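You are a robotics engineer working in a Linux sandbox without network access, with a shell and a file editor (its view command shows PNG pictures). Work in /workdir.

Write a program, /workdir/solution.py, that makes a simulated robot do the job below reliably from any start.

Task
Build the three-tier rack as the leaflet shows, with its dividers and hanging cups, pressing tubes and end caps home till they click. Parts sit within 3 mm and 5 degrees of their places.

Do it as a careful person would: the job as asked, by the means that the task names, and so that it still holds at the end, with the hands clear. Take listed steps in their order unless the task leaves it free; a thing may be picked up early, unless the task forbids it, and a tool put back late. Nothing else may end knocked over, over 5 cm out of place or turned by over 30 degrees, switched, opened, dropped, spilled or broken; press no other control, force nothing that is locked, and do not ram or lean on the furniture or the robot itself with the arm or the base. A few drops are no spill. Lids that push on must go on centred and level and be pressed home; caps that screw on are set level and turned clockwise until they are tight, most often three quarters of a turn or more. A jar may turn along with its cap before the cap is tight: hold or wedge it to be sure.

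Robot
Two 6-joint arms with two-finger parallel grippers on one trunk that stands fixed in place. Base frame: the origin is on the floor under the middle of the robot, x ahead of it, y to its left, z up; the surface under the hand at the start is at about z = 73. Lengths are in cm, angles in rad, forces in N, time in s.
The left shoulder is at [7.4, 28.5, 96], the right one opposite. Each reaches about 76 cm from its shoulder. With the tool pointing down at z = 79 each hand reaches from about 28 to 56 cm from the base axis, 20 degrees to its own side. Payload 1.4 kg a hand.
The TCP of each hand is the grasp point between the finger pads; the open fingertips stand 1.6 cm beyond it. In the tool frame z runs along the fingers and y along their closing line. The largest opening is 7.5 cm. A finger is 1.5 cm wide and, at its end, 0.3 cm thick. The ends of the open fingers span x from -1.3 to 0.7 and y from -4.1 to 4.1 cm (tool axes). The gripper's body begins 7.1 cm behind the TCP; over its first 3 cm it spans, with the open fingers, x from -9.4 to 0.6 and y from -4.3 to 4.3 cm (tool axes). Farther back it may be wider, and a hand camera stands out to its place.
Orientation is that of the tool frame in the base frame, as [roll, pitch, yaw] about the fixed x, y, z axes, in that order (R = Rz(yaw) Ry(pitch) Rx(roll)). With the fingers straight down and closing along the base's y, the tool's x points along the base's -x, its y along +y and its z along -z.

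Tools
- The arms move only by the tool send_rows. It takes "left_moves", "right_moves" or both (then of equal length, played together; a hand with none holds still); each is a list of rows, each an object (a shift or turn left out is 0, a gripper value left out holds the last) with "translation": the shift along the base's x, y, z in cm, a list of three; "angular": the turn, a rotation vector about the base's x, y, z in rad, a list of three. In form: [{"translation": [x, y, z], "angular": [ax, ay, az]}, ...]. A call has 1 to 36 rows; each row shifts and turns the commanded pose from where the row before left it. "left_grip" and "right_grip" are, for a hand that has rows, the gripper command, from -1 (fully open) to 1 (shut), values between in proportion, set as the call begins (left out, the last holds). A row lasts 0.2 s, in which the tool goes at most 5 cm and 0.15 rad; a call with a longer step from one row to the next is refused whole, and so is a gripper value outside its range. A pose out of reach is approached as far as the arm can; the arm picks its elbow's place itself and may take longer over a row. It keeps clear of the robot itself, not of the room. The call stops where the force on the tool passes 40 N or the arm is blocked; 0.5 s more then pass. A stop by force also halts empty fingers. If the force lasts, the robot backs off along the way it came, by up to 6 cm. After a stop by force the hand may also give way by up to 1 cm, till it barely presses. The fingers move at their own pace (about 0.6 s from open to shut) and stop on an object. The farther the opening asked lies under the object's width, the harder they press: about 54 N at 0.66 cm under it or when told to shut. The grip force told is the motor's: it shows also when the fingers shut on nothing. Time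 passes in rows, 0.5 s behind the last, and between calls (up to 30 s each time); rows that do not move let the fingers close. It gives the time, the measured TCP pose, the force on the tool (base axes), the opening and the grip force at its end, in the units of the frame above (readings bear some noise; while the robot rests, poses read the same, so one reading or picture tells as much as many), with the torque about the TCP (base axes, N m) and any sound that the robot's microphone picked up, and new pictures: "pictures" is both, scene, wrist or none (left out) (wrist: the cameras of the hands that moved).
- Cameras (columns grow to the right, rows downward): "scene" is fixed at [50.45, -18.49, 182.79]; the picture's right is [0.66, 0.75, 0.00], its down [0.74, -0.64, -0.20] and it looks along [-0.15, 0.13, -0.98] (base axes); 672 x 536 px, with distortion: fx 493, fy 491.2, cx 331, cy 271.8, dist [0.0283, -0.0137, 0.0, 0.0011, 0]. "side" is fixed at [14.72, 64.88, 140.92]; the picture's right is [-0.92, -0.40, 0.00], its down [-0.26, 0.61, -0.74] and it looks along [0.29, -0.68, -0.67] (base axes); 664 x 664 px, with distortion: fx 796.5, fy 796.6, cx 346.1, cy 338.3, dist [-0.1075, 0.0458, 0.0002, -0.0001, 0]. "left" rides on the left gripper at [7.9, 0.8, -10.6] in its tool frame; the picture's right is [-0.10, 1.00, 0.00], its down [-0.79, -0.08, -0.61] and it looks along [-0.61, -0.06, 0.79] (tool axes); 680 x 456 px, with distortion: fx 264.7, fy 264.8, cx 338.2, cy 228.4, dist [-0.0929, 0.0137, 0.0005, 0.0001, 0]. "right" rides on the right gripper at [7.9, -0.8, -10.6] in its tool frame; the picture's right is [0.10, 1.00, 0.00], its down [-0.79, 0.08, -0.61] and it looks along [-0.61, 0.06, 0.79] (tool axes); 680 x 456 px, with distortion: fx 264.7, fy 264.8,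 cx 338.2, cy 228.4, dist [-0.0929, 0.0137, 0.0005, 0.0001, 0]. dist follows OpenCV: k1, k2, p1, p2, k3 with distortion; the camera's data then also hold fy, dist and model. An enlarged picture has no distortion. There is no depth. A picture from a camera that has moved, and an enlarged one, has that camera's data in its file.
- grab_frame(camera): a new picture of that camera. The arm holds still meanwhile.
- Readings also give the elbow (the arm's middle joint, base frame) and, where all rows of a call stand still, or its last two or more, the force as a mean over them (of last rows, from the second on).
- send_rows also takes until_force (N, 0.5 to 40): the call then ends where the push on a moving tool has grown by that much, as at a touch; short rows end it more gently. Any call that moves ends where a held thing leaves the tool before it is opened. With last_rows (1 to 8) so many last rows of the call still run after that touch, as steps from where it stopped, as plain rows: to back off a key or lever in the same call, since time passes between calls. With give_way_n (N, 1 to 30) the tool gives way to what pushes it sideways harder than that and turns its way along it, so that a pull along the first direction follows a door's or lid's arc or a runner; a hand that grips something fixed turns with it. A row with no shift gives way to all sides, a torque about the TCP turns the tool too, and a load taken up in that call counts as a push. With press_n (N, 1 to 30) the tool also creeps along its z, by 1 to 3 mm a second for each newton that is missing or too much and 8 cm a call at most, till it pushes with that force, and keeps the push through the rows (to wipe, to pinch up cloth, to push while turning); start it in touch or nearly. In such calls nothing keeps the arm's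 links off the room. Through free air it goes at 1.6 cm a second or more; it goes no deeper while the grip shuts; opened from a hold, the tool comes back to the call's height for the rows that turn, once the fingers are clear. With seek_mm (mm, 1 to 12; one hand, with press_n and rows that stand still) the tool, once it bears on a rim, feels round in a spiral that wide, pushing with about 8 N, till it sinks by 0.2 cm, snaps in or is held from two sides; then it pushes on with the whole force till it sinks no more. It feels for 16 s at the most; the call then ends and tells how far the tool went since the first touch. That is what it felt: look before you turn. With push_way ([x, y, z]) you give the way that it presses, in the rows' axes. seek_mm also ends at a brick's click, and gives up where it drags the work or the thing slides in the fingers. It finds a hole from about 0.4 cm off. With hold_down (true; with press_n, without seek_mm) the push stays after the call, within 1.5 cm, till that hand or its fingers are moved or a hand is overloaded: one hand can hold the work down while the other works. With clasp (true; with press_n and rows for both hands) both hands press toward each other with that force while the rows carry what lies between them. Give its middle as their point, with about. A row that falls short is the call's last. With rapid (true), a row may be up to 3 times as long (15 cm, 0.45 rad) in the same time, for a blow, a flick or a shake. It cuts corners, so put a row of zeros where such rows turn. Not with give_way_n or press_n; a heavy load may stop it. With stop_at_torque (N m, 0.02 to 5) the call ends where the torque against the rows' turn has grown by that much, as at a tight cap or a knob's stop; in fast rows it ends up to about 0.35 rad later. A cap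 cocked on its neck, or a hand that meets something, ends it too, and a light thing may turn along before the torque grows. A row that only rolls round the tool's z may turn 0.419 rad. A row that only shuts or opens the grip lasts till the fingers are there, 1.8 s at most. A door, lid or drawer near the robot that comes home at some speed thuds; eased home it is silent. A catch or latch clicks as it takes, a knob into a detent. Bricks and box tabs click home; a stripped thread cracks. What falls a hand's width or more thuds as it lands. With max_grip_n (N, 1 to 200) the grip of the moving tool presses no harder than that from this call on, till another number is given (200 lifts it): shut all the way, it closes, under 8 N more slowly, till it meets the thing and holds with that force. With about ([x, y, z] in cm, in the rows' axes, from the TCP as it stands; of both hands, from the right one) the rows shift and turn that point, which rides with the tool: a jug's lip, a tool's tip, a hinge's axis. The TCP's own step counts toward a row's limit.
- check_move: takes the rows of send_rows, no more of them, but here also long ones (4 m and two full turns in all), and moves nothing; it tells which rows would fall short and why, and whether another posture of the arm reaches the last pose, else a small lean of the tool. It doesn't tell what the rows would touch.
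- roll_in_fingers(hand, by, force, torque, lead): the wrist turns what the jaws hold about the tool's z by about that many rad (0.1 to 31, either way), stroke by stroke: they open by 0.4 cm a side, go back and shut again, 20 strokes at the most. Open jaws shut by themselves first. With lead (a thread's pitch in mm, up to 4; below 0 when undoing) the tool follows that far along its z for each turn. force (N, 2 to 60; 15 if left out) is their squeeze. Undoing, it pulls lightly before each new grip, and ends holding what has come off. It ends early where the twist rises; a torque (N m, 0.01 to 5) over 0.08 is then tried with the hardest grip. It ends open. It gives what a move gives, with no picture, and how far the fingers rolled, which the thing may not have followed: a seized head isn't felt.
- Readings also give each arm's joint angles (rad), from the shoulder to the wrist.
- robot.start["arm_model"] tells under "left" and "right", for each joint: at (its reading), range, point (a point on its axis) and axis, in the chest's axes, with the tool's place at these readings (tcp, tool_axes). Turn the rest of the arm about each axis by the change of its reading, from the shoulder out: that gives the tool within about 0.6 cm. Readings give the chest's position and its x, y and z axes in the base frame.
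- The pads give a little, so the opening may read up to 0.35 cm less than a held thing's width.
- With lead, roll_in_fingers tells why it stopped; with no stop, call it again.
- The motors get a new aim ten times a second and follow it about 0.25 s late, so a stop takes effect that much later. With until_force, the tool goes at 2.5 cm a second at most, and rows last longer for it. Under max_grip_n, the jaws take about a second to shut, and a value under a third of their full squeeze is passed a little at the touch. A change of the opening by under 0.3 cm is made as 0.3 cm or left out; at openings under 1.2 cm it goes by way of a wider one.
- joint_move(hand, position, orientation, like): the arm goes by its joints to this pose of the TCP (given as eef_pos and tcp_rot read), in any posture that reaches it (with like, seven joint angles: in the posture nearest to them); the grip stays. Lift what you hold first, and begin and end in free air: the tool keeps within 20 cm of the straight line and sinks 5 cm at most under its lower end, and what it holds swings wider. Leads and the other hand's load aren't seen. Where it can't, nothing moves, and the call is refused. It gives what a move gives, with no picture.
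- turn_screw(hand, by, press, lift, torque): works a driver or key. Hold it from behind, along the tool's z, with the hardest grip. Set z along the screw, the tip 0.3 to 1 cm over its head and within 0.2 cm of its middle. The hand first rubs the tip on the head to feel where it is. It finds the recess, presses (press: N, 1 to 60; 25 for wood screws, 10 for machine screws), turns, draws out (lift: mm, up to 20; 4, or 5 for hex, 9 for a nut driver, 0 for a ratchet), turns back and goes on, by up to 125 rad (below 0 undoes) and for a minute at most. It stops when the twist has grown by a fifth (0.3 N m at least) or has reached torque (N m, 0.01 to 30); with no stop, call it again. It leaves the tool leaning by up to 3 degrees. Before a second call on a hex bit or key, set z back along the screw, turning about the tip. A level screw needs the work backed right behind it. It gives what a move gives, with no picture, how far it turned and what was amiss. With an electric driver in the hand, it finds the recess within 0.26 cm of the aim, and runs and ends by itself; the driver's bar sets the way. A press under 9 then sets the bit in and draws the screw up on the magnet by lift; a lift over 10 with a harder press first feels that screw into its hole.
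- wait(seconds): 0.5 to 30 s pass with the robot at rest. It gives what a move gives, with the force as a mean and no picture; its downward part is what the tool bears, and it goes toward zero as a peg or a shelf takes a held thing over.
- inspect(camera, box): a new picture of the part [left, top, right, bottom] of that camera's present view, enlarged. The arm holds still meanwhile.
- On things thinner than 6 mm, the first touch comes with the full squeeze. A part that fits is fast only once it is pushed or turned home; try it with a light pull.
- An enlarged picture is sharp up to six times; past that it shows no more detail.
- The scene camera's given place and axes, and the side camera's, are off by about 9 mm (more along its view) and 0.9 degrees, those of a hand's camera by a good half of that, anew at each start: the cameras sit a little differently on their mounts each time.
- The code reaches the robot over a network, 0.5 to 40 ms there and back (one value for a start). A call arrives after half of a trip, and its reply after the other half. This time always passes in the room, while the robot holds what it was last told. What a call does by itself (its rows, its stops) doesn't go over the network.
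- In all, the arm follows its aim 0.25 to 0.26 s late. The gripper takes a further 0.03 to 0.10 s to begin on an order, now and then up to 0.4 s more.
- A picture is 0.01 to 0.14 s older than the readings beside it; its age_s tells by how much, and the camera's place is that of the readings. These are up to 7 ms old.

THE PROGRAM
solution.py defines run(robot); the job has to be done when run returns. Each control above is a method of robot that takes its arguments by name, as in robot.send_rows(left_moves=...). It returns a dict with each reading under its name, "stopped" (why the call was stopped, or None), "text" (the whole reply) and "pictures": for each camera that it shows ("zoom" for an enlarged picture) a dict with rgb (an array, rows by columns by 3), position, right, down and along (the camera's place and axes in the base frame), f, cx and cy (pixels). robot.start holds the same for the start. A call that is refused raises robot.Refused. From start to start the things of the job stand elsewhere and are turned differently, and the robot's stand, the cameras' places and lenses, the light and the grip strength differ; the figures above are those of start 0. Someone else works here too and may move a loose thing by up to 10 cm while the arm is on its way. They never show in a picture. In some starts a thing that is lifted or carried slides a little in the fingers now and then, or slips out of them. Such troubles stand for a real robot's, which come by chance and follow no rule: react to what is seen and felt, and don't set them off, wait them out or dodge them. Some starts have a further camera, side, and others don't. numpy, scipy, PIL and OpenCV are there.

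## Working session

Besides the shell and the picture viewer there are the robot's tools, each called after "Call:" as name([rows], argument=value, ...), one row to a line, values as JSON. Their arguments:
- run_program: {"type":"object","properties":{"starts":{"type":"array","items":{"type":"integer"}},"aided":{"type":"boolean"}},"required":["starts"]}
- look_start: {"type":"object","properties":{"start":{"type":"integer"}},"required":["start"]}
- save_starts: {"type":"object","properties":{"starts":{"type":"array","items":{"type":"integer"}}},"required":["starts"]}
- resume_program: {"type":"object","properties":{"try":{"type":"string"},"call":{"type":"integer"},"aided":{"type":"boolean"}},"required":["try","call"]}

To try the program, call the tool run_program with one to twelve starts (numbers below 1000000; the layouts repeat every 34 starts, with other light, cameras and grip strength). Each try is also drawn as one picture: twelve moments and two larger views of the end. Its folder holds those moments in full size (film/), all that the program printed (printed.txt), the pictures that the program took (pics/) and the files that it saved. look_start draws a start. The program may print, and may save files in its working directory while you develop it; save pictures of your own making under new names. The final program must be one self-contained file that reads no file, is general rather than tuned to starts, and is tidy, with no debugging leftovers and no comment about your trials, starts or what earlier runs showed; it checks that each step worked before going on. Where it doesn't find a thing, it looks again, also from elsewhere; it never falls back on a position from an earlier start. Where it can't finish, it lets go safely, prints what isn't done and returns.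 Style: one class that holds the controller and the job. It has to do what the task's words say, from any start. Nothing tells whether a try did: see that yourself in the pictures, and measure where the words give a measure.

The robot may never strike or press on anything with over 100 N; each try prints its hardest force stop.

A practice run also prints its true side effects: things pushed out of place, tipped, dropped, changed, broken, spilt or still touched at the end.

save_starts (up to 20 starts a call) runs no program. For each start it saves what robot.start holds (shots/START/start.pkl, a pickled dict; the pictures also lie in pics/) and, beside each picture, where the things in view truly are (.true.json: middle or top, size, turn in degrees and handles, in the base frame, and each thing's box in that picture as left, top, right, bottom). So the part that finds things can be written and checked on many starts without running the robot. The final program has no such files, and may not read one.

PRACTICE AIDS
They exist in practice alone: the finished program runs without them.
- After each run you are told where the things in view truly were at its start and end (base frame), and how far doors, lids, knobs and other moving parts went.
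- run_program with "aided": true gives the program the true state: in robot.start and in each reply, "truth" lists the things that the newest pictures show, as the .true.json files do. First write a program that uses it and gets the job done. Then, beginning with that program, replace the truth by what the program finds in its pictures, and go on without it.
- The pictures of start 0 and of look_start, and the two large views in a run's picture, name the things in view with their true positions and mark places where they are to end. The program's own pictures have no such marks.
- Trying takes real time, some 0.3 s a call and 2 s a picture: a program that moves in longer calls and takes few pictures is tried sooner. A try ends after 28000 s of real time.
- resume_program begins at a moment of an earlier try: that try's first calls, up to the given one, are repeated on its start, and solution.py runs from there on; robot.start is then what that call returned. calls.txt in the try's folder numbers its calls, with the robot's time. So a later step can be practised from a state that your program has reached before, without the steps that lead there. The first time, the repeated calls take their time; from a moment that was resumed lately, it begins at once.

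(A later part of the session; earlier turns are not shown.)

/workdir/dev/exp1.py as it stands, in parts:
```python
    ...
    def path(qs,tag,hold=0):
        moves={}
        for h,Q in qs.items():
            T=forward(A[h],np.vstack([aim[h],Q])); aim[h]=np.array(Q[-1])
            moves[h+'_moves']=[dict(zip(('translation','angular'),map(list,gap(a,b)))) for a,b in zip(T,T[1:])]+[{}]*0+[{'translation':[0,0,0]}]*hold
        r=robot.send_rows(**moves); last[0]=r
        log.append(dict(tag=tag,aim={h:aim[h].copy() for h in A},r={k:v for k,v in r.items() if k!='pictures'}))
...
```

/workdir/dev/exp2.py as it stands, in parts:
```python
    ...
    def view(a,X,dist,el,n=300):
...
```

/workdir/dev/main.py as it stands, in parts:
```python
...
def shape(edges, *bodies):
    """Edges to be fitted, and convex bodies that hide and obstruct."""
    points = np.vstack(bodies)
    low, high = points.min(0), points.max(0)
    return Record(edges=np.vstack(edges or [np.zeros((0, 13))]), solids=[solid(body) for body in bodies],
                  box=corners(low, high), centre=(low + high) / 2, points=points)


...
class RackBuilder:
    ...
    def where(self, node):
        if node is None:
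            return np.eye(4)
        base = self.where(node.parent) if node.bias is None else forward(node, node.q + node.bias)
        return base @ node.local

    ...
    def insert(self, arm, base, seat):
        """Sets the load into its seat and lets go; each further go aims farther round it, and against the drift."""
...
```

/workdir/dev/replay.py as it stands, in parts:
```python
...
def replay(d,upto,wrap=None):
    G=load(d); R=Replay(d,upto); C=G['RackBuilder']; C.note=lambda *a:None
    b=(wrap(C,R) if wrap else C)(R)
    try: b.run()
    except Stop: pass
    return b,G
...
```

```bash
cd /workdir && cat dev/replay.py dev/hooks.py dev/devhooks.py dev/build.sh dev/tr.sh; cat dev/v1.py
```

```text
"""replay(run_dir, upto_call) -> builder in the state when that call was about to be made (same code as the run)"""
import sys,os,pickle,glob,numpy as np,cv2
sys.path.insert(0,'/workdir/dev'); np.set_printoptions(precision=2,suppress=True,linewidth=190)
class Stop(BaseException): pass
class Replay:
    class Refused(Exception): pass
    def __init__(s,d,upto):
        start,s.log=pickle.load(open(d+'/replies.pkl','rb')); s.n=0; s.upto=upto; s.files=sorted(glob.glob(d+'/pics/*.png'),key=lambda f:int(os.path.basename(f).split('_')[0])); s.start=s.fill(start)
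    def fill(s,r):
        P={}
        for k,p in r['pictures'].items():
            for f in s.files[:8]:
                im=cv2.imread(f)[...,::-1]
                if (im.shape,int(im.sum()))==p['rgb']: s.files.remove(f); P[k]=dict(p,rgb=im.copy()); break
            else: raise KeyError((s.n,k))
        return dict(r,pictures=P)
    def __getattr__(s,name):
        def call(**kw):
            if s.n+1>=s.upto or s.n>=len(s.log): raise Stop
            nm,k,r=s.log[s.n]; s.n+=1; assert nm==name,(s.n,nm,name); return s.fill(r)
        return call
def load(d):
    src=open(d+'/solution.py').read().split("import sys; sys.path")[0]; G={'__name__':'old'}; exec(compile(src,d+'/solution.py','exec'),G); return G
def replay(d,upto,wrap=None):
    G=load(d); R=Replay(d,upto); C=G['RackBuilder']; C.note=lambda *a:None
    b=(wrap(C,R) if wrap else C)(R)
    try: b.run()
    except Stop: pass
    return b,G
def modern(b):
    """the same state under the present code"""
    import main
    n=main.RackBuilder.__new__(main.RackBuilder); n.__dict__.update(b.__dict__); n.note=lambda *a:None; n.kit=main.kit()
    for p in n.nodes:
        if getattr(p,'name',0) in n.kit: vars(p).update(n.kit[p.name][2])
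    return n


import sys; sys.path.insert(0,'/workdir/dev')
from devlib import *
import devhooks
def run(robot): devhooks.run(robot,globals())
"""dev: logging subclass and truth-based start"""
import os,json,time,pickle,traceback,numpy as np,cv2
from devlib import Logged
def run(robot,G):
    globals().update({k:v for k,v in G.items() if not k.startswith('__') and k!='run'})
    R=Logged(robot); out=open('log.txt','w',buffering=1); FAKE=type(robot).__name__=='Fake'; os.makedirs('ov',exist_ok=True)
    def L(*a): print('%4d %5.0f'%(R.n,R.last['time_s']),*[np.round(x,3) if isinstance(x,(float,np.ndarray)) else x for x in a],file=out)
    class Dev(RackBuilder):
        def note(s,*a): L(*a)
        def fit(s,view,part,*a,**k):
            f=super().fit(view,part,*a,**k)
            if f is None: L('   fit',view.eye.name,part.name,None); return f
            x=twist(inv(s.relative(part,view.eye)[0])@f.T)
            L('   fit'+'W'*bool(a),view.eye.name,part.name,'n',len(f.found),'q %.2f s %.1f blur %.1f'%(f.quality,f.surprise,f.blur),x)
            if not hasattr(view,'ov'): view.ov=(255*(view.rgb[...,::-1]/255.)**.75).astype(np.uint8)
            for p,ok in zip(project(view,apply(f.T,f.line.points)),f.found): cv2.circle(view.ov,tuple(np.round(p*8).astype(int)),6,(0,255,0) if ok else (0,0,255),-1,cv2.LINE_AA,3)
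            cv2.imwrite('ov/%04d.jpg'%R.n,view.ov,[1,80]); return f
        def look(s,eye,*parts,**k):
            return [True]*len(parts) if FAKE else super().look(eye,*parts,**k)
        def glide(s,arm,*p,**k):
            m=super().glide(arm,*p,**k); L('  glide',arm.name,'miss',m,'F',np.round(s.reading[arm.name+'_wrist_force']),'dq',np.round(1e3*(arm.aim-arm.q))); return m
        def push(s,arm,T,point,force):
            super().push(arm,T,point,force); r=s.reading
            L('  push',norm(force),'at',gap(T,s.where(arm))[0],'z',s.where(arm)[2,3],'F',np.round(r[arm.name+'_wrist_force']),{k:r[k] for k in r if k not in robot.start and 'mean' not in k and 'allow' not in k})
        def grip(s,arm,w):
            super().grip(arm,w)
            if FAKE and w==0: robot.w[arm.name]=arm.width=s.want
            L('  grip',arm.name,w,'->',arm.width,s.reading[arm.name+'_gripper_force'])
        def pick(s,m):
            T=s.where(m.part)@m.start; s.want=m.width; L('PICK',m.part.name,m.arm.name,T[:3,3],'z',T[:3,2],'strain',float(strain(m.arm,inverse(m.arm,T))),'cost',m.cost,'w',m.width,'to',twist(m.goal)); super().pick(m)
        def insert(s,arm,base,seat):
            T=s.where(base)@seat@inv(arm.load.local); L('INSERT',arm.load.name,arm.name,T[:3,3],'z',T[:3,2],'strain',float(strain(arm,inverse(arm,T)))); super().insert(arm,base,seat)
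        def send(s,arm,*a,**k):
            try: super().send(arm,*a,**k)
            finally:
                t=s.reading['text']
                for l in t.split('\n'):
                    if l and l.split(':')[0] not in robot.start and 'mean' not in l and 'allow' not in l.split(':')[0]: L('  TEXT',l[:200])
        def route(s,arm,goal):
            r=super().route(arm,goal)
            if r is None:
                ends=np.array([arm.q+arm.bias,goal]); ob=s.obstacles(arm); names=[p.name for p in s.parts+[s.table] if p.parent is not arm]+['trunk']+['fence']*len(s.fences)+['arm']*4
                rs=np.array([s.room(arm,ends,s.bulk(arm),[o]) for o in ob]); L('  NOROUTE',arm.name,[(names[i],round(float(rs[i,k]),2)) for k,i in enumerate(rs.argmin(0))],ends[0].round(1),ends[1].round(1),strain(arm,ends))
            return r
        def shows_seated(s,*a): return FAKE or super().shows_seated(*a)
        def go_home(s,*a):
            r=super().go_home(*a); s.clicked|=FAKE; return True if FAKE else r
        def survey(s):
            if not FAKE:
                super().survey(); L('SURVEY missing',[p.name for p in s.missing]); pickle.dump([(p.name,s.where(p),p.parent and p.parent.name) for p in s.parts+[s.table]],open('survey.pkl','wb')); return
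            n=int(os.getcwd().split('start')[-1].split('_')[0]); rng=np.random.default_rng(n); n%=34
            for a in s.arms[::-1]: s.park(a)
            things=json.load(open(f'/workdir/shots/{n}/pics/000_scene.true.json'))['things']
            w=np.array([t['centre'] for t in things if 'white' in t['name']]); yaw=[t['yaw'] for t in things if 'white' in t['name']][0]
            W=pose((*w.mean(0)[:2],TABLE),(np.radians(yaw+90))*UP); s.put(s.table,None,W@pose((-14,-28,0)),np.zeros(6))
            s.fences=[fence(pose((MAT[0]+.5,0,0),(0,30*DEG,0)),(0,-70,0),(20,70,31)),fence(np.eye(4),(-16,MAT[1]+4,0),(34,90,10))]
            def new(name,parent,T):
                p=[p for p in s.missing if p.name==name][0]; s.put(p,parent,inv(s.where(parent))@T,IN_HOLDER); s.found(p); return p
            for t in things:
                k=t['name'].split(); name=k[0]+' tray' if k[1]=='rack' else 'cup' if k[-1]=='cup' else None
                if name: new(name,s.table,pose((*t['centre'][:2],TABLE),np.radians(t['yaw'])*UP)@pose(-s.kit[name][2]['shape'].centre*(1,1,0)))
            for name,h,off in (('divider','divider holder',(-10.5,0,0)),('white tube','holder',(0,0,0)),('blue tube','holder',(0,-58,0)),('cap','holder',(-10.5,-58,0))):
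                H=new(h,s.table,W@pose(off))
                for k,slot in enumerate(H.slots):
                    while name=='cap' and k in(0,3):
                        T=s.where(H)@pose((rng.uniform(-5,5),np.sign(k-1)*rng.uniform(9,14),0),rng.uniform(0,7)*UP)@s.kit[name][2]['rest']
                        if clearance(apply(T,s.kit[name][2]['skin']),[(s.where(p),p.shape) for p in s.parts]).min()>.15: new(name,s.table,T); L('lying',twist(inv(s.where(H))@T)); break
                    else: new(name,H,s.where(H)@slot)
    try: Dev(R).run()
    except Exception as e:
        L(traceback.format_exc()); print('ERR',str(e)[:100])
    L('cpu',time.process_time())
    if not FAKE: pickle.dump((R.light(robot.start),R.log),open('replies.pkl','wb'))
#!/bin/bash
# build.sh [final]
cd /workdir; cat dev/src/*.py > dev/main.py
if [ "$1" = final ]; then cp dev/main.py solution.py; else cat dev/main.py dev/hooks.py > solution.py; fi
#!/bin/bash
# tr.sh RUN : trouble lines of each start
for d in runs/$1_start*; do echo "== $d $(grep -c AGAIN $d/log.txt) again: $(grep AGAIN $d/log.txt | awk '{printf "%s@%s ", $4, $1}')"; grep -E "TROUBLE|NOROUTE|SURVEY missing \['|Trace|TEXT|seated.*False" $d/log.txt | grep -v "heard: snap" | cut -c1-${2:-130} | awk '{k=$0; sub(/^ *[0-9]+ +[0-9]+/,"",k); if(k!=p) print; p=k}' | head -${3:-9}; done
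"""shadow filter for the cup steps with a welded top tray"""
import sys,copy,pickle; sys.path.insert(0,'/workdir/dev')
from replay import *
d=sys.argv[1]; ops=[]; snap={}
def wrap(C,R):
    class W(C):
        depth=0
        def install(s,name,base,seat):
            if name=='cup' and not snap:
                r=s.robot; s.robot=None; snap['b']=copy.deepcopy(s); s.robot=r
            return super().install(name,base,seat)
        def note(s,*a):
            if snap and a[0]=='seated': ops.append(('note',R.n,a[3].copy()))
        def press(s,arm,base,seat):
            if snap: ops.append(('pre',R.n,('N',s.nodes.index(arm.load)),('N',s.nodes.index(base)),seat))
            return super().press(arm,base,seat)
        def check(s,part,seat,arm):
            if snap: ops.append(('check',R.n,('N',s.nodes.index(part)),seat))
            return super().check(part,seat,arm)
        def take_reading(s,r):
            super().take_reading(r)
            if snap: ops.append(('width',R.n,[a.width for a in s.arms]))
    def rec(name):
        def f(s,*a,**k):
            if snap and s.depth==0 and s is not snap['b']:
                ops.append((name,R.n,[('N',s.nodes.index(x)) if hasattr(x,'slot') else ('V',x,s.nodes.index(x.eye)) if hasattr(x,'rgb') else copy.deepcopy(x) for x in a],k))
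            s.depth+=1
            try: return getattr(C,name)(s,*a,**k)
            finally: s.depth-=1
        setattr(W,name,f)
    for n in('follow','refine','loosen','attach','put'): rec(n)
    def portrait(s,eye,parts,margin=1.5):
        s.lastview=C.portrait(s,eye,parts,margin); return s.lastview
    W.portrait=portrait
    def shows(s,eye,part):
        v=s.portrait(eye,[part.parent,part]); ops.append(('shows',R.n,('V',v,s.nodes.index(eye)),('N',s.nodes.index(part)))) if snap and v else 0
        s.depth+=1; s.portrait=lambda *a:v
        try: return C.shows_seated(s,eye,part)
        finally: s.depth-=1; del s.portrait
    W.shows_seated=shows
    return W
b,G=replay(d,10**6,wrap); globals().update({k:v for k,v in G.items() if not k.startswith('__')})
def shadow(weld):
    s=copy.deepcopy(snap['b']); s.__class__=G['RackBuilder']; views={}
    tray=[p for p in s.parts if p.name=='pink tray'][0]
    if weld:
        posts=[(s.relative(p,tray)[0][:3,3],p.shape) for p in s.parts if p.name in("cap","blue tube")]
        tray.shape=shape([tray.shape.edges]+[B.edges+np.r_[t,np.zeros(7),t] for t,B in posts],*(x.points for x in tray.shape.solids),*(x.points+t for t,B in posts for x in B.solids))
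        s.parts=[p for p in s.parts if p.name not in("cap","blue tube")]
    def arg(x):
        if isinstance(x,tuple) and x and isinstance(x[0],str):
            if x[0]=='N': return s.nodes[x[1]]
            if id(x[1]) not in views: views[id(x[1])]=Record(**dict(vars(x[1]),eye=s.nodes[x[2]],shown=[]))
            return views[id(x[1])]
        return x
    out=[]
    for op in ops:
        if op[0]=='note': out.append('%+.2f'%cur.local[0,3] if 0 else '%+.2f'%(s.where(tray)[1,0]*(cur.local[0,3]-seat[0,3])))
        elif op[0]=='pre': out.append('| y%+.0f pre %+.2f ->'%(s.where(tray)[1,0]*op[4][0,3],s.where(tray)[1,0]*(s.relative(arg(op[2]),tray)[0][0,3]-op[4][0,3])))
        elif op[0]=='check': cur,seat=arg(op[2]),op[3]; chk=True
        elif op[0]=='width':
            for a,w in zip(s.arms,op[2]): a.width=w
        elif op[0]=='shows':
            v=arg(op[2]); s.portrait=lambda *a:v; s.shows_seated(v.eye,arg(op[3])); del s.portrait
        else:
            a=[arg(x) for x in op[2]]; getattr(s,op[0])(*a,**op[3])
            if op[0]=='put' and a[0].name=='cup' and len(a[3])==6 and a[3][0]==0.04: s.cov[a[0].slot.start,a[0].slot.start]+=.06
    print(d[9:],'weld' if weld else 'old ',' '.join(out))
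shadow(0); shadow(1)
```

```bash
cd /workdir && sed -n 1,251p dev/src/b_vis.py
```

```text
# ---------------------------------------------------------------- pictures

def lens(picture):
    """A picture with its lens data; camera points map to it by project."""
    rgb = picture["rgb"]
    return Record(rgb=rgb, size=np.array(rgb.shape[1::-1]), dist=picture.get("dist"), blurs={},
                  f=np.array([picture["f"], picture.get("fy", picture["f"])]),
                  c=np.array([picture["cx"], picture["cy"]]) - 0.5)


def camera_pose(picture):
    return frame([picture[k] for k in ("right", "down", "along")], picture["position"])


def project(view, points):
    u = points[..., :2] / np.maximum(points[..., 2:], 0.5)
    if view.dist is not None:
        k1, k2, p1, p2 = view.dist[:4]
        x, y = u[..., 0], u[..., 1]
        r2 = np.minimum(x * x + y * y, 4)
        k = 1 + k1 * r2 + k2 * r2 * r2
        u = np.stack([x * k + 2 * p1 * x * y + p2 * (r2 + 2 * x * x),
                      y * k + 2 * p2 * x * y + p1 * (r2 + 2 * y * y)], -1)
    return u * view.f + view.c


GAMMA = 1.8


def blurred(view, sigma):
    if sigma not in view.blurs:
        view.blurs[sigma] = cv2.GaussianBlur(((view.rgb.astype(np.float32) + 20) / 128) ** GAMMA, (0, 0), sigma)
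    return view.blurs[sigma]


def sample(image, pixels):
    pixels = pixels.astype(np.float32)
    return cv2.remap(image, pixels[..., 0], pixels[..., 1], cv2.INTER_LINEAR,
                     borderMode=cv2.BORDER_REPLICATE)


def hidden(points, blockers):
    """Which points, in camera axes, lie behind a (pose, solids) blocker."""
    out = np.zeros(len(points), bool)
    rays = unit(points)
    for T, solids in blockers:
        centres = apply(T, [s.centre for s in solids])
        radii = norm([s.half for s in solids], axis=1)
        near = (rays @ centres.T) ** 2 > (centres ** 2).sum(1) - radii ** 2
        for k in np.flatnonzero(near.any(0)):
            i = np.flatnonzero(near[:, k] & ~out)
            normals = solids[k].planes[:, :3] @ T[:3, :3].T
            room = normals @ T[:3, 3] - solids[k].planes[:, 3] - 0.04
            rate = points[i] @ normals.T
            t = room / np.where(abs(rate) < 1e-9, 1e-9, rate)
            out[i] = np.where(rate < 0, t, 0).max(1) < np.where(rate >= 0, t, 1).min(1)
    return out


def outline(view, T, edges, up, blockers=()):
    """The edge points that show when the shape has pose T in camera axes.

    Each gets its normal in the picture, and the side that should be the
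    brighter one because it faces up (0 where that is unknown).
    """
    eye = unit(inv(T)[:3, 3] - edges[:, :3])
    a, b = (eye * edges[:, 3:6]).sum(1), (eye * edges[:, 6:9]).sum(1)
    keep = np.where(edges[:, 9] > 0, np.maximum(a, b) > 0.03, a * b < 0)
    X = apply(T, edges[:, :3])
    u = project(view, X[keep])
    keep[keep] = (X[keep, 2] > 2) & (u > 4).all(1) & (u < view.size - 5).all(1)
    keep[keep] = ~hidden(apply(T, edges[keep, 10:]), blockers)
    edges, X, a, b = edges[keep], X[keep], a[keep], b[keep]
    tangent = unit(np.cross(edges[:, 3:6], edges[:, 6:9])) @ T[:3, :3].T
    tangent = unit(project(view, X + 0.02 * tangent) - project(view, X))
    l1, l2 = edges[:, 3:6] @ up, edges[:, 6:9] @ up
    light = np.where(a > 0.1, l1, 0.6 * (l2 < 0.6) * l2 / 0.6) - np.where(b > 0.1, l2, (l1 < 0.6) * l1)
    return Record(points=edges[:, :3], normals=tangent[:, ::-1] * (1, -1), kept=keep,
                  bright=np.sign(light) * (abs(light) > 0.25) * edges[:, 9])


def find_edges(view, pixels, line, reach):
    """Offset and contrast of the likeliest picture edge along each normal."""
    sigma = 0.8 if reach < 4 else 1.2 if reach < 8 else 1.8
    steps = np.arange(-reach - 2, reach + 3)
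    path = pixels[:, None] + steps[:, None] * line.normals[:, None]
    side = 2 * sigma * line.normals[:, None, ::-1] * (1, -1)
    strips = [sample(blurred(view, sigma), path + k * side) for k in (-1, 0, 1)]
    total = sum(strips)
    light = total.mean(1, keepdims=True) / 3 * GAMMA
    slope = (total[:, 2:] - total[:, :-2]) / 6 / light
    skew = (strips[2] - strips[0])[:, 1:-1] / (4 * sigma) / light
    strength = np.sqrt((slope ** 2).mean(-1)) * sigma
    merit = strength - 1.5 * np.sqrt((skew ** 2).mean(-1)) * sigma
    merit *= np.where(line.bright[:, None] * slope.mean(-1) < 0, 0.3, 1)
    peak = (strength[:, 1:-1] >= strength[:, :-2]) & (strength[:, 1:-1] > strength[:, 2:])
    merit = np.clip(merit[:, 1:-1], 0, 0.05) * peak
    best = (merit * np.exp(-1.4 * (steps[2:-2] / reach) ** 2)).argmax(1)
    rows = np.arange(len(pixels))
    a, b, c = (strength[rows, best + k] for k in range(3))
    fine = np.clip((a - c) / np.minimum(2 * (a - 2 * b + c), -1e-6), -0.5, 0.5)
    return best - reach + fine, merit[rows, best]


def edge_maps(view, shrink):
    """Edge strength for 16 signed and 8 unsigned directions, spread a little."""
    key = "maps", shrink
    if key not in view.blurs:
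        image = cv2.resize(cv2.log(blurred(view, 1.2)) / GAMMA, None, fx=1 / shrink, fy=1 / shrink,
                           interpolation=cv2.INTER_AREA)
        gx, gy = (cv2.Sobel(image, -1, *order, scale=1 / 8) for order in ((1, 0), (0, 1)))
        xx, yy, xy = (gx * gx).mean(-1), (gy * gy).mean(-1), (gx * gy).mean(-1)
        size = np.sqrt(np.hypot(xx - yy, 2 * xy))
        angle = np.arctan2(2 * xy, xx - yy) / 2
        angle += np.pi * (gx.mean(-1) * np.cos(angle) + gy.mean(-1) * np.sin(angle) < 0)
        sector, size = angle * 8 / np.pi, size ** 2 / (size ** 2 + 0.02 ** 2)
        maps = [size * np.clip(1.7 - abs((sector - k + 8) % 16 - 8), 0, 1) for k in range(16)]
        maps += [maps[k] + maps[k + 8] for k in range(8)]
        view.blurs[key] = np.stack([cv2.GaussianBlur(cv2.dilate(m.astype(np.float32), None), (0, 0), 0.8)
                                    for m in maps])
    return view.blurs[key]


def edge_score(view, shrink, points, line, pick):
    """Mean edge strength under each set of camera points."""
    maps = edge_maps(view, shrink)
    normals, bright = line.normals[pick], line.bright[pick]
    sector = np.round(np.arctan2(normals[:, 1], normals[:, 0]) * 8 / np.pi).astype(int)
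    sector = np.where(bright == 0, 16 + sector % 8, (sector + 8 * (bright < 0)) % 16)
    u = np.floor((project(view, points) + 0.5) / shrink).astype(int)
    return maps[sector, u[..., 1].clip(0, maps.shape[1] - 1), u[..., 0].clip(0, maps.shape[2] - 1)].mean(-1)


def coarse_search(view, T, cov, line, blur):
    """The best twist out of rounds of random ones, drawn ever closer."""
    rng = np.random.default_rng(0)
    pick = rng.permutation(len(line.points))[:130]
    root = np.linalg.cholesky(cov)
    draws = 1.3 * rng.normal(size=(3000 if blur > 12 else 600, 6))
    for shrink in (8, 6, 4, 4, 2, 2)[0 if blur > 30 else 2 if blur > 8 else 4:]:
        x = draws @ root.T
        turn = T[:3, :3] @ Rotation.from_rotvec(x[:, 3:]).as_matrix()
        points = line.points[pick] @ turn.transpose(0, 2, 1) + apply(T, x[:, :3])[:, None]
        score = edge_score(view, shrink, points, line, pick) - 0.002 * (draws ** 2).sum(1)
        best = draws[np.argsort(-score)[:25]]
        spread = 0.4 * np.cov(best.T) + 0.0004 * np.eye(6)
        draws = np.r_[best, best[rng.integers(0, 12, 700)] + rng.multivariate_normal(np.zeros(6), spread, 700)]
    return root @ draws[0]


def pixel_rates(view, T, line):
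    """The edge points' pixels, and their motion along the normals per twist."""
    X = apply(T, line.points)
    u = project(view, X)
    rate = np.stack([((project(view, X + 1e-3 * e) - u) * line.normals).sum(1) for e in np.eye(3)], 1)
    rate = 1e3 * rate @ T[:3, :3]
    return u, np.c_[rate, np.cross(line.points, rate)]


def fit_shape(view, prior, cov, edges, up, blockers):
    """Fits a shape's pose in camera axes, given a prior and its covariance.

    blockers(T) lists what may hide the shape when it has pose T. The result
    holds the share of edge points that were found, and what the picture says
    about the twist from the prior, in information form.
    """
    line = outline(view, prior, edges, up, blockers(prior))
    if len(line.points) < 25:
        return None
    cov = cov + 1e-8 * np.eye(6)
    rates = pixel_rates(view, prior, line)[1]
    blur = np.sqrt(((rates @ cov) * rates).sum(1).mean())
    x = coarse_search(view, prior, cov, line, blur) if blur > 2 else np.zeros(6)
    T = prior @ pose(x[:3], x[3:])
    for stage, reach in enumerate((7, 5, 4, 3, 3)):
        if stage == 3 or (stage == 0 and blur > 2):
            line = outline(view, T, edges, up, blockers(T))
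            if len(line.points) < 25:
                return None
        u, rates = pixel_rates(view, T, line)
        offset, merit = find_edges(view, u, line, reach)
        x, step = twist(inv(prior) @ T), np.zeros(6)
        for _ in range(4):
            miss = offset - rates @ step
            weight = np.minimum(merit / 0.02, 1) ** 2 / (1 + (miss / (0.2 * reach)) ** 2) ** 1.5
            weight /= 1.5 + len(weight) / 150
            info = (rates.T * weight) @ rates
            pull = (rates.T * weight) @ (offset + rates @ x)
            step = np.linalg.solve(info + inv(cov), pull) - x
        T = T @ pose(step[:3], step[3:])
    found = (abs(offset - rates @ step) < 1.6) & (merit > 0.005)
    x = x + step
    return Record(T=T, info=info, pull=pull, quality=found.mean(), found=found, line=line,
                  surprise=np.sqrt(x @ inv(cov) @ x), blur=blur)


def better(fit, other):
    """By how much a fit finds more edge points than another, both in share and in number."""
    return min(fit.quality, fit.found.sum() / len(other.found)) - other.quality


TINTS = {"mat": (0, 0, 0), "shade": (0, 0, -0.12), "wood": (0.23, -0.3, 0.02), "cream": (0.04, -0.08, 0.13),
         "white": (0.08, -0.12, 0.02), "green": (-0.23, -0.16, 0.04), "pink": (0.33, 0.05, 0.08),
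         "yellow": (0.22, -0.62, -0.02), "blue": (-0.1, 0.1, -0.03), "purple": (0.15, 0.24, -0.05)}


def tints(view):
    """For each pixel, red and blue against green, and a little of the brightness."""
    logs = cv2.log(cv2.GaussianBlur(view.rgb.astype(np.float32) + 4, (0, 0), 0.7))
    return logs @ np.float32([(1, 0, 0.08), (-1, -1, 0.08), (0, 1, 0.08)])


def likeness(view, tint):
    """For each pixel, the odds that it has this tint rather than another, given the mat's grey."""
    if tint not in view.blurs:
        seen = tints(view) - view.eye.grey
        odds = {name: 1 / (0.002 + ((seen - np.float32(t)) ** 2).sum(-1)) ** 3 for name, t in TINTS.items()}
        view.blurs[tint] = sum(odds[name] for name in tint.split()) / sum(odds.values())
    return view.blurs[tint]


def silhouette(view, things):
    """The pixels that (pose, solids) things cover."""
    mask = np.zeros(view.size[::-1], np.uint8)
    for T, solids in things:
        for X in (apply(T, s.points) for s in solids):
            if X[:, 2].min() > 1:
                u = project(view, X).clip(-2000, 3000) * 8
                cv2.fillConvexPoly(mask, cv2.convexHull(u.round().astype(np.int32)), 1, shift=3)
    return mask > 0


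def raster(a, b, z=0.0, step=0.4):
    """A level grid of points with half sides a and b."""
    return np.stack(np.broadcast_arrays(np.arange(-a, a, step)[:, None], np.arange(-b, b, step), z), -1)


def patches(image, sides, yaws, rim):
    """For each pixel, how much brighter than its rim a rectangle there is at best, and at which yaw."""
    half = int(norm(sides) / 2 + rim + 1)
    x, y = np.mgrid[-half:half + 1, -half:half + 1]
    scores = []
    for yaw in yaws:
        w = (x + 1j * y) * np.exp(-1j * yaw)
        out = np.maximum(abs(w.real) - sides[0] / 2, abs(w.imag) - sides[1] / 2)
        inner, outer = (out < 0) & (out > -rim), (out > 0) & (out < rim)
        scores.append(cv2.filter2D(image, -1, inner / inner.sum() - outer / outer.sum(),
                                   borderType=cv2.BORDER_CONSTANT))
    return np.max(scores, 0), yaws[np.argmax(scores, 0)]
```

```bash
cd /workdir && cat dev/src/d_parts.py; grep -n "locate cap\|unpack" runs/025_start133/log.txt | head -40
```

```text
# ---------------------------------------------------------------- the kit

HOOKS = [pose((x, 7.2, TRAY_HEIGHT - 4.62), np.pi * UP) for x in (-4, 4)]


def grasps(places, yaws, tilts, width, deep=0.3, cost=0.0, turn=(0, 0, 0), play=2.0):
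    """(tool pose, width, opening, cost) for each place, which lies deep beyond the TCP."""
    return [(pose(place, np.multiply(turn, DEG)) @ downward(yaw * DEG, tilt * DEG) @ pose((0, 0, -deep)),
             width, width + play, cost + ((tilt - 15) / 60) ** 2)
            for place, yaw, tilt in product(places, yaws, tilts)]


def kind(body, turns, holds, way, force, rest=np.eye(4), ribs=(), tight=2):
    """A kind of part.

    turns are the poses in which it looks the same, and holds its grasps. It
    goes into its seat through the poses of way, and clicks at less than force
    if that is not zero. On that way it needs a fine aim along its first tight
    axes. By itself it lies on the mat as rest has it.
    """
    points, opening = hand_skin(1)
    own = [(np.eye(4), body), *ribs]
    holds = [hold for hold in holds
             if clearance(apply(hold[0], points + opening * (hold[1] + 1.2)), own).min() > 0.3]
    tools, widths, openings, costs = map(np.array, zip(*holds))
    return dict(shape=body, skin=skin(body.points, 1.0), turns=np.array(turns), way=way, force=force,
                rest=rest, tight=tight, grasps=Record(tools=tools, widths=widths, openings=openings, costs=costs))


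def spins(count):
    return [pose(turn=UP * 2 * np.pi * k / count) for k in range(count)]


def raised(*heights):
    return [pose(height * UP) for height in heights]


def on_side(radius, middle):
    return pose((-middle, 0, radius), (0, np.pi / 2, 0))


def tray_kind(ribs, between):
    """It is taken by an end wall, or by a long wall between the dividers' ribs."""
    tilts = range(-20, 51, 10)
    holds = grasps([(7.875, 0, 2.7)], (90, -90), tilts, 0.25)
    for x, (sign, yaw) in product(between, ((1, 0), (-1, 180))):
        holds += grasps([(sign * x, 5.375, 2.7)], [yaw], tilts, 0.25, cost=abs(x) / 10)
    ribs = [fence(pose((x, 5, 0)), (-0.55, -1, 0), (0.55, 0.3, 3.4)) for x in ribs]
    return kind(tray_shape(), spins(2), holds, raised(1.9, 0.2), 0, ribs=ribs)


def tube_kind(length):
    holds = grasps([(0, 0, length - 2)], [0], range(-60, 91, 10), 1.6)
    holds += grasps([(0, 0, length - 2), (0, 0, length / 2)], [0], range(-90, 91, 10), 1.6, 1.05, 1.0)
    return kind(tube_shape(length), spins(24), holds, raised(2.1, 0.6), 22, on_side(0.8, length / 2))


def cap_kind():
    """It is taken by its head; lying in a tight spot, also with little play or by its two ends."""
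    holds = []
    for tilt in range(-50, 91, 10):
        low = 0.6 * np.cos(tilt * DEG) + 0.6 * abs(np.sin(tilt * DEG))
        holds += grasps([(0, 0, 0.3 + low)], [0], [tilt], 2.1, 1.0)
        holds += grasps([(0, 0, 0.3 + low)], [0], [tilt], 2.1, 1.15, 1.5, play=0.9) if tilt > 20 else []
    for play, cost in (2, 1), (0.9, 2):
        holds += grasps([(0, 0, 0.3)], (0, 180), [0], 3.0, 1.15, cost, (90, 0, 0), play)
    return kind(cap_shape(), spins(24), holds, raised(1.8, 0.4), 22, on_side(1.05, 0.6))


def divider_kind():
    """It has little play, so one corner goes in first and feels for the wall."""
    holds = grasps([(0, 0, 3)], [90], range(-30, 61, 10), 0.4)
    holds += grasps([(0, -2.5, 3)], [90], range(20, 61, 10), 0.4, cost=0.5)
    way = [pose((0, -y, z), (tilt * DEG, 0, 0)) @ pose((0, 5.15, 0)) for y, z, tilt in
           ((5.0, 3.8, 8), (5.0, 2.0, 8), (5.5, 2.0, 8), (5.5, 1.9, 0), (5.25, 0.2, 0))]
    return kind(slab_shape(0.2, 5.15, 4, 0.03), spins(2), holds, way, 0, on_side(0.2, 2), tight=1)


def cup_kind():
    tilts = range(-30, 61, 10)
    holds = grasps([(0, -0.3, 3.5)], (90, -90), tilts, 5.0)
    for sign in (1, -1):
        holds += grasps([(-0.6 * sign, -1.575, 4.0)], [90 - 90 * sign], tilts, 0.25, cost=0.5)
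        holds += grasps([(x, -0.35 * sign, 4.0) for x in (2.385, -2.385)], [90 * sign], tilts, 0.25, 0.9, 1.0)
    way = [pose(place) for place in ((0, -1.2, 2.3), (0, 0.25, 2.3), (0, 0.25, 0.7), (0, -0.05, 0.2))]
    return kind(cup_shape(), spins(1), holds, way, 0, tight=1)


def holder_kind(a, height, floor, turn, carries):
    """Its edges leave out what its four parts may hide."""
    body, places = slab_shape(a, 9.2, height), np.array([-6.9, -2.3, 2.3, 6.9])
    body.edges = body.edges[abs(body.edges[:, 1, None] - places).min(1) > 1]
    return dict(shape=body, turns=spins(2), rest=np.eye(4), carries=carries,
                slots=np.array([pose((0, y, floor), turn * UP) for y in places]))


def kit():
    """Each kind of part with its number and its tint, in the order in which to look for them."""
    return {"green tray": (1, "green", tray_kind([0], (2.8, -3.6))), "pink tray": (1, "pink", tray_kind([0], (2.8, -3.6))),
            "cream tray": (1, "cream white", tray_kind((-2.7, 2.7), [-0.5])), "cup": (2, "purple", cup_kind()),
            "holder": (3, "wood", holder_kind(2.2, 1.8, 1.8, 0, ["white tube", "blue tube", "cap"])),
            "divider holder": (1, "wood yellow", holder_kind(2.5, 1.6, 0.6, np.pi / 2, ["divider"])),
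            "divider": (4, "yellow", divider_kind()), "blue tube": (4, "blue", tube_kind(7.5)),
            "white tube": (4, "cream white", tube_kind(10)), "cap": (4, "cream", cap_kind())}
48:  16     8 unpack {'white tube': array([0.795, 0.712, 0.685, 0.686]), 'blue tube': array([0.095, 0.094, 0.037, 0.033]), 'cap': array([-0.244, -0.178, -0.217, -0.226])}
62:  18     8 unpack {'white tube': array([0., 0., 0., 0.]), 'blue tube': array([-0.389, -0.301, -0.343, -0.346]), 'cap': array([-0.494,  0.344,  0.402,  0.498])}
81:  21     8 unpack {'white tube': array([0., 0., 0., 0.]), 'blue tube': array([0.789, 0.799, 0.801, 1.044]), 'cap': array([-0.142, -0.078, -0.192, -0.181])}
91:  23     8 unpack {'divider': array([1.037, 1.055, 0.871, 0.671])}
96:  24     8 locate cap [26.098 36.827 74.64 ] 0.092 -0.425 [-0.343 -0.343 -0.333 -0.404]
101:  25     8 locate cap [20.501 37.269 74.64 ] 0.257 -0.5 [-0.243 -0.364 -0.308 -0.261]
106:  26     8 locate cap [20.928 40.866 74.64 ] 0.0 -0.658 [-0.757 -0.698 -0.623 -0.722]
111:  27     8 locate cap [17.367 -7.509 74.64 ] 0.248 -0.779 [-0.6   -0.546 -0.526 -0.65 ]
116:  28     8 locate cap [ 17.34  -11.109  74.64 ] 0.186 -0.688 [-0.568 -0.501 -0.534 -0.646]
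121:  29     8 locate cap [ 17.313 -14.708  74.64 ] 0.152 -0.719 [-0.628 -0.582 -0.593 -0.557]
131:  48    48 unpack {'cap': array([-0.493,  0.419])}
136:  49    48 locate cap [25.594 38.811 74.586] 0.102 -0.583 [-0.557 -0.475 -0.506 -0.544]
141:  50    48 locate cap [19.994 38.409 74.586] 0.167 -0.553 [-0.401 -0.505 -0.45  -0.381]
145:  55    53 unpack {'cap': array([-0.478])}
150:  56    53 locate cap [53.986 -5.596 74.587] 0.186 -0.009 [ 0.166  0.178  0.067 -0.005]
155:  57    53 locate cap [53.985 -8.796 74.587] 0.217 -0.924 [-0.633 -0.569 -0.524 -0.6  ]
160:  58    53 locate cap [ 43.574 -45.993  74.587] 0.773 -0.903 [-0.095 -0.458 -0.609 -0.43 ]
164:  63    57 unpack {'cap': array([0.])}
168:  68    60 unpack {'cap': array([-0.364])}
172:  73    63 unpack {'cap': array([-0.453])}
176:  78    67 unpack {'cap': array([0.])}
182:  82    70 locate cap [25.054 37.156 74.551] 0.152 -0.962 [-0.814 -0.71  -0.861 -0.9  ]
187:  83    70 locate cap [19.853 37.549 74.551] 0.196 -0.99 [-0.876 -0.831 -0.794 -0.802]
191:  88    74 unpack {'cap': array([-0.395])}
196:  93    76 unpack {'cap': array([0.])}
201: 100    88 unpack {'cap': array([-0.436])}
206: 101    88 locate cap [25.312 38.804 74.574] 0.095 -0.583 [-0.523 -0.483 -0.542 -0.526]
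211: 102    88 locate cap [19.712 38.785 74.574] 0.226 -0.64 [-0.414 -0.496 -0.732 -0.457]
215: 107    93 unpack {'cap': array([-0.495])}
220: 108    93 locate cap [53.454 -5.909 74.571] 0.182 -0.781 [-0.567 -0.59  -0.578 -0.738]
225: 109    93 locate cap [ 53.472 -11.509  74.571] 0.162 -0.206 [-0.066 -0.044 -0.185 -0.205]
230: 110    93 locate cap [ 53.082 -14.71   74.571] 0.063 -0.694 [-0.498 -0.616 -0.618 -0.665]
234: 115    97 unpack {'cap': array([-0.418])}
238: 120   101 unpack {'cap': array([0.])}
242: 125   105 unpack {'cap': array([-0.321])}
249: 132   113 locate cap [24.922 37.615 74.512] 0.088 -0.971 [-0.85  -0.792 -0.906 -0.887]
254: 133   113 locate cap [19.72  38.001 74.512] 0.194 -0.93 [-0.736 -0.779 -0.804 -0.794]
259: 134   113 locate cap [28.922 37.626 74.512] 0.192 -0.98 [-0.886 -0.916 -0.731 -0.806]
264: 135   113 locate cap [33.323 37.238 74.512] 0.234 -0.985 [-0.683 -0.759 -0.799 -0.656]
268: 140   118 unpack {'cap': array([-0.392])}
```

View /workdir/runs/025_start133/ov/0058.jpg

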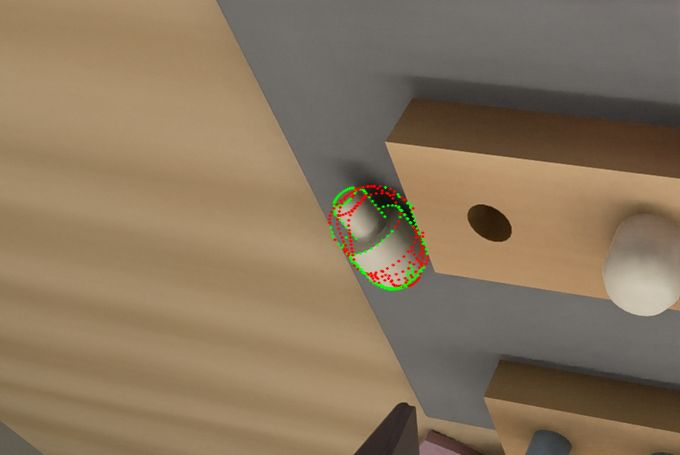

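```bash
cd /workdir && grep -h "locate cap" runs/02[1-5]_start*/log.txt | sed 's/\[[^]]*\]//g' | awk '{q=$5; s=$6; if (q>0.4) printf "%.2f %.2f\n", q, s}' | sort -n | awk '{printf "%s/%s  ", $1,$2}'; echo; for k in "white tube" "blue tube" "cup" "divider [" "holder" "green tray" "pink tray" "cream tray"; do echo "== $k"; grep -hF "locate $k" runs/02[1-5]_start*/log.txt | sed 's/\[[^]]*\]//g' | awk '{printf "%.2f %.2f\n", $(NF-1), $NF}' | sort -n | awk '$1>0.42 && ($2<0.1 || $1<0.6){printf "%s/%s  ", $1,$2}'; echo; done
```

```text
0.41/-0.94  0.42/-0.82  0.46/-0.94  0.47/0.83  0.47/0.88  0.53/-0.80  0.54/0.31  0.54/0.83  0.59/-0.48  0.59/-0.84  0.59/0.21  0.69/0.32  0.71/-0.95  0.75/0.16  0.75/0.56  0.76/0.33  0.76/0.37  0.76/0.59  0.77/-0.90  0.77/0.41  0.78/-0.02  0.78/0.07  0.78/0.42  0.79/-0.59  0.79/0.58  0.79/0.61  0.80/-0.59  0.80/0.35  0.81/0.42  0.81/0.54  0.82/-0.51  0.82/0.57  0.82/0.59  0.83/-0.15  0.83/-0.31  0.83/0.58  0.83/0.69  0.84/0.34  0.84/0.57  0.84/0.59  0.84/0.65  0.84/0.67  0.84/0.70  0.84/0.77  0.85/0.62  0.86/0.61  0.87/0.59  0.87/0.65  0.88/0.25  0.88/0.61  
== white tube

== blue tube

== cup
0.84/0.05  
== divider [

== holder
0.48/0.64  0.48/0.66  0.52/0.17  0.53/-0.07  0.80/-0.14  
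== green tray

== pink tray
0.56/0.59  
== cream tray
0.73/-0.16  
```

```bash
cd /workdir && cat > dev/w1.py <<'EOF'
import sys; sys.path.insert(0,'/workdir/dev')
from replay import *
d=sys.argv[1]; upto=int(sys.argv[2])
def wrap(C,R):
    class W(C):
        def cover(s,view,part,T):
            r=super().cover(view,part,T)
            if part.name=='cap':
                G=C.cover.__globals__
                m=G['silhouette'](view,[(T,part.shape.solids)])
                m=cv2.erode(m.astype(np.uint8),np.ones((5,5)))>0
                t=(G['tints'](view)-view.eye.grey)[m]
                if len(t): print(R.n,view.eye.name,'cover %.2f'%(r[0]/r[1]),'tint',np.percentile(t,[25,50,75],axis=0).round(3).tolist(),'grey',view.eye.grey, 'rgb',np.median(view.rgb[m],0))
            return r
    return W
b,G=replay(d,upto,wrap)
EOF
python3 dev/w1.py runs/025_start133 60 | grep -E "^(18|48|58) "; python3 dev/w1.py runs/025_start123 45 | grep -E "^(22|43) "
```

```text
18 scene cover -0.99 tint [[0.307, -0.61, -0.315], [0.313, -0.438, -0.114], [0.384, -0.423, -0.107]] grey [ 0.07 -0.05  1.25] rgb [170. 115.  69.]
18 scene cover -0.98 tint [[0.064, -0.176, -0.078], [0.08, -0.153, -0.02], [0.118, -0.133, 0.009]] grey [ 0.07 -0.05  1.25] rgb [196. 169. 137.]
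18 scene cover -0.97 tint [[0.054, -0.16, -0.042], [0.061, -0.132, 0.005], [0.093, -0.108, 0.03]] grey [ 0.07 -0.05  1.25] rgb [213. 187. 155.]
18 scene cover -0.74 tint [[0.031, -0.13, -0.0], [0.047, -0.102, 0.033], [0.059, -0.092, 0.054]] grey [ 0.07 -0.05  1.25] rgb [236. 210. 179.]
48 scene cover -0.99 tint [[0.308, -0.622, -0.327], [0.314, -0.441, -0.13], [0.396, -0.426, -0.124]] grey [ 0.07 -0.05  1.27] rgb [170. 115.  69.]
48 scene cover -0.98 tint [[0.064, -0.181, -0.094], [0.077, -0.159, -0.034], [0.116, -0.137, -0.007]] grey [ 0.07 -0.05  1.27] rgb [198. 171. 138.]
58 right cover -0.90 tint [[0.056, -0.219, -0.169], [0.065, -0.169, -0.051], [0.078, -0.141, 0.046]] grey [ 0.01 -0.02  1.16] rgb [111. 103.  85.]
58 right cover -0.90 tint [[0.055, -0.217, -0.253], [0.065, -0.16, -0.09], [0.081, -0.135, 0.04]] grey [ 0.01 -0.02  1.16] rgb [96. 87. 72.]
58 right cover -0.91 tint [[0.055, -0.215, -0.197], [0.064, -0.159, -0.074], [0.076, -0.136, 0.033]] grey [ 0.01 -0.02  1.16] rgb [100.  93.  77.]
58 right cover -0.90 tint [[0.057, -0.221, -0.255], [0.066, -0.166, -0.087], [0.083, -0.138, 0.038]] grey [ 0.01 -0.02  1.16] rgb [97. 89. 71.]
22 scene cover -0.51 tint [[0.065, -0.173, 0.026], [0.073, -0.156, 0.071], [0.087, -0.14, 0.094]] grey [-0.02  0.01  1.16] rgb [183. 172. 148.]
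22 scene cover -0.53 tint [[0.065, -0.173, -0.046], [0.073, -0.155, 0.061], [0.087, -0.134, 0.094]] grey [-0.02  0.01  1.16] rgb [178. 165. 140.]
22 scene cover -0.49 tint [[0.064, -0.17, -0.025], [0.071, -0.15, 0.069], [0.084, -0.133, 0.095]] grey [-0.02  0.01  1.16] rgb [182. 171. 147.]
22 scene cover -0.51 tint [[0.065, -0.173, 0.026], [0.073, -0.156, 0.071], [0.087, -0.14, 0.094]] grey [-0.02  0.01  1.16] rgb [183. 173. 148.]
43 scene cover -0.31 tint [[0.065, -0.171, 0.04], [0.073, -0.155, 0.086], [0.087, -0.139, 0.109]] grey [-0.01  0.01  1.15] rgb [183. 172. 147.]
43 scene cover -0.34 tint [[0.062, -0.168, -0.039], [0.07, -0.147, 0.076], [0.083, -0.13, 0.109]] grey [-0.01  0.01  1.15] rgb [177. 165. 140.]
43 scene cover -0.32 tint [[0.064, -0.169, -0.0], [0.072, -0.152, 0.081], [0.085, -0.132, 0.109]] grey [-0.01  0.01  1.15] rgb [180. 168. 144.]
43 scene cover -0.31 tint [[0.065, -0.171, 0.04], [0.073, -0.155, 0.086], [0.087, -0.138, 0.109]] grey [-0.01  0.01  1.15] rgb [184. 172. 148.]
```

```bash
cd /workdir && ls -d runs/02[1-5]_start* | wc -l; grep "locate cap" runs/02[1-5]_start*/log.txt | sed 's/\[\([^]]*\)\]/\1/' | awk '{q=$9; s=$10; if (q>0.45 && s<-0.1) print}' | cut -c1-110
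cat > dev/w2.py <<'EOF'
"""collect the tints under each cover() call of the first search"""
import sys; sys.path.insert(0,'/workdir/dev')
from replay import *
out=[]
for d in sys.argv[2:]:
    if not os.path.exists(d+'/replies.pkl'): continue
    def wrap(C,R):
        G=C.cover.__globals__
        class W(C):
            def fit(s,*a,**k): s.lastfit=super().fit(*a,**k); return s.lastfit
            def unpack(s,*a):
                s.ctx='unpack'
                try: return super().unpack(*a)
                finally: s.ctx='locate'
            def cover(s,view,part,T):
                m=G['silhouette'](view,[(T,part.shape.solids)])
                t=(G['tints'](view)-view.eye.grey)[m]
                rec.append(dict(d=d,n=R.n,eye=view.eye.name,name=part.name,ctx=getattr(s,'ctx','locate'),q=s.lastfit.quality,t=t[::len(t)//400+1].copy(),at=G['apply'](s.where(view.eye)@T,part.shape.centre)))
                return super().cover(view,part,T)
            def lay_base(s): raise Stop
        return W
    rec=[]
    try: b,G=replay(d,10**6,wrap)
    except Exception as e: print(d,repr(e)[:80]); continue
    for r in rec:
        r['true']=any(p.name==r['name'] and np.linalg.norm((G['apply'](b.where(p),p.shape.centre)-r['at'])[:2])<1.0 for p in b.parts)
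    out+=rec
pickle.dump(out,open(sys.argv[1],'wb'))
EOF
time (python3 dev/w2.py /tmp/cov_a.pkl runs/025_start* runs/023_start* & python3 dev/w2.py /tmp/cov_b.pkl runs/024_start* runs/022_start*; wait)
```

```text
49
runs/025_start123/log.txt:  22    11 locate cap  42.289 -36.345  74.611 0.82 -0.512 [ 0.3   -0.088  0.011  0.3
runs/025_start123/log.txt:  43    56 locate cap  41.415 -35.749  74.614 0.827 -0.313 [0.515 0.168 0.112 0.518]
runs/025_start123/log.txt:  54    63 locate cap  41.761 -35.762  74.602 0.798 -0.586 [ 0.232  0.214 -0.295  0.
runs/025_start123/log.txt:  70    72 locate cap  42.102 -36.542  74.582 0.794 -0.594 [-0.286 -0.186  0.2   -0.
runs/025_start133/log.txt:  58    53 locate cap  43.574 -45.993  74.587 0.773 -0.903 [-0.095 -0.458 -0.609 -0.
runs/025_start133/log.txt: 928  1095 locate cap 39.242 19.212 74.261 0.526 -0.802 [-0.27  -0.307 -0.612]
runs/025_start133/log.txt: 933  1095 locate cap 38.528 10.804 74.261 0.59 -0.477 [-0.114  0.269 -0.469  0.016]
runs/025_start133/log.txt: 969  1130 locate cap  40.487 -25.175  74.256 0.714 -0.953 [-0.239]
runs/025_start133/log.txt: 993  1151 locate cap 40.094 14.023 74.256 0.588 -0.843 [-0.238 -0.449]
runs/025_start135/log.txt:  22     8 locate cap  55.21  -15.925  74.631 0.826 -0.154 [0.673 0.408 0.145 0.213]
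real	3m24.465s
user	5m26.167s
sys	0m4.444s
```

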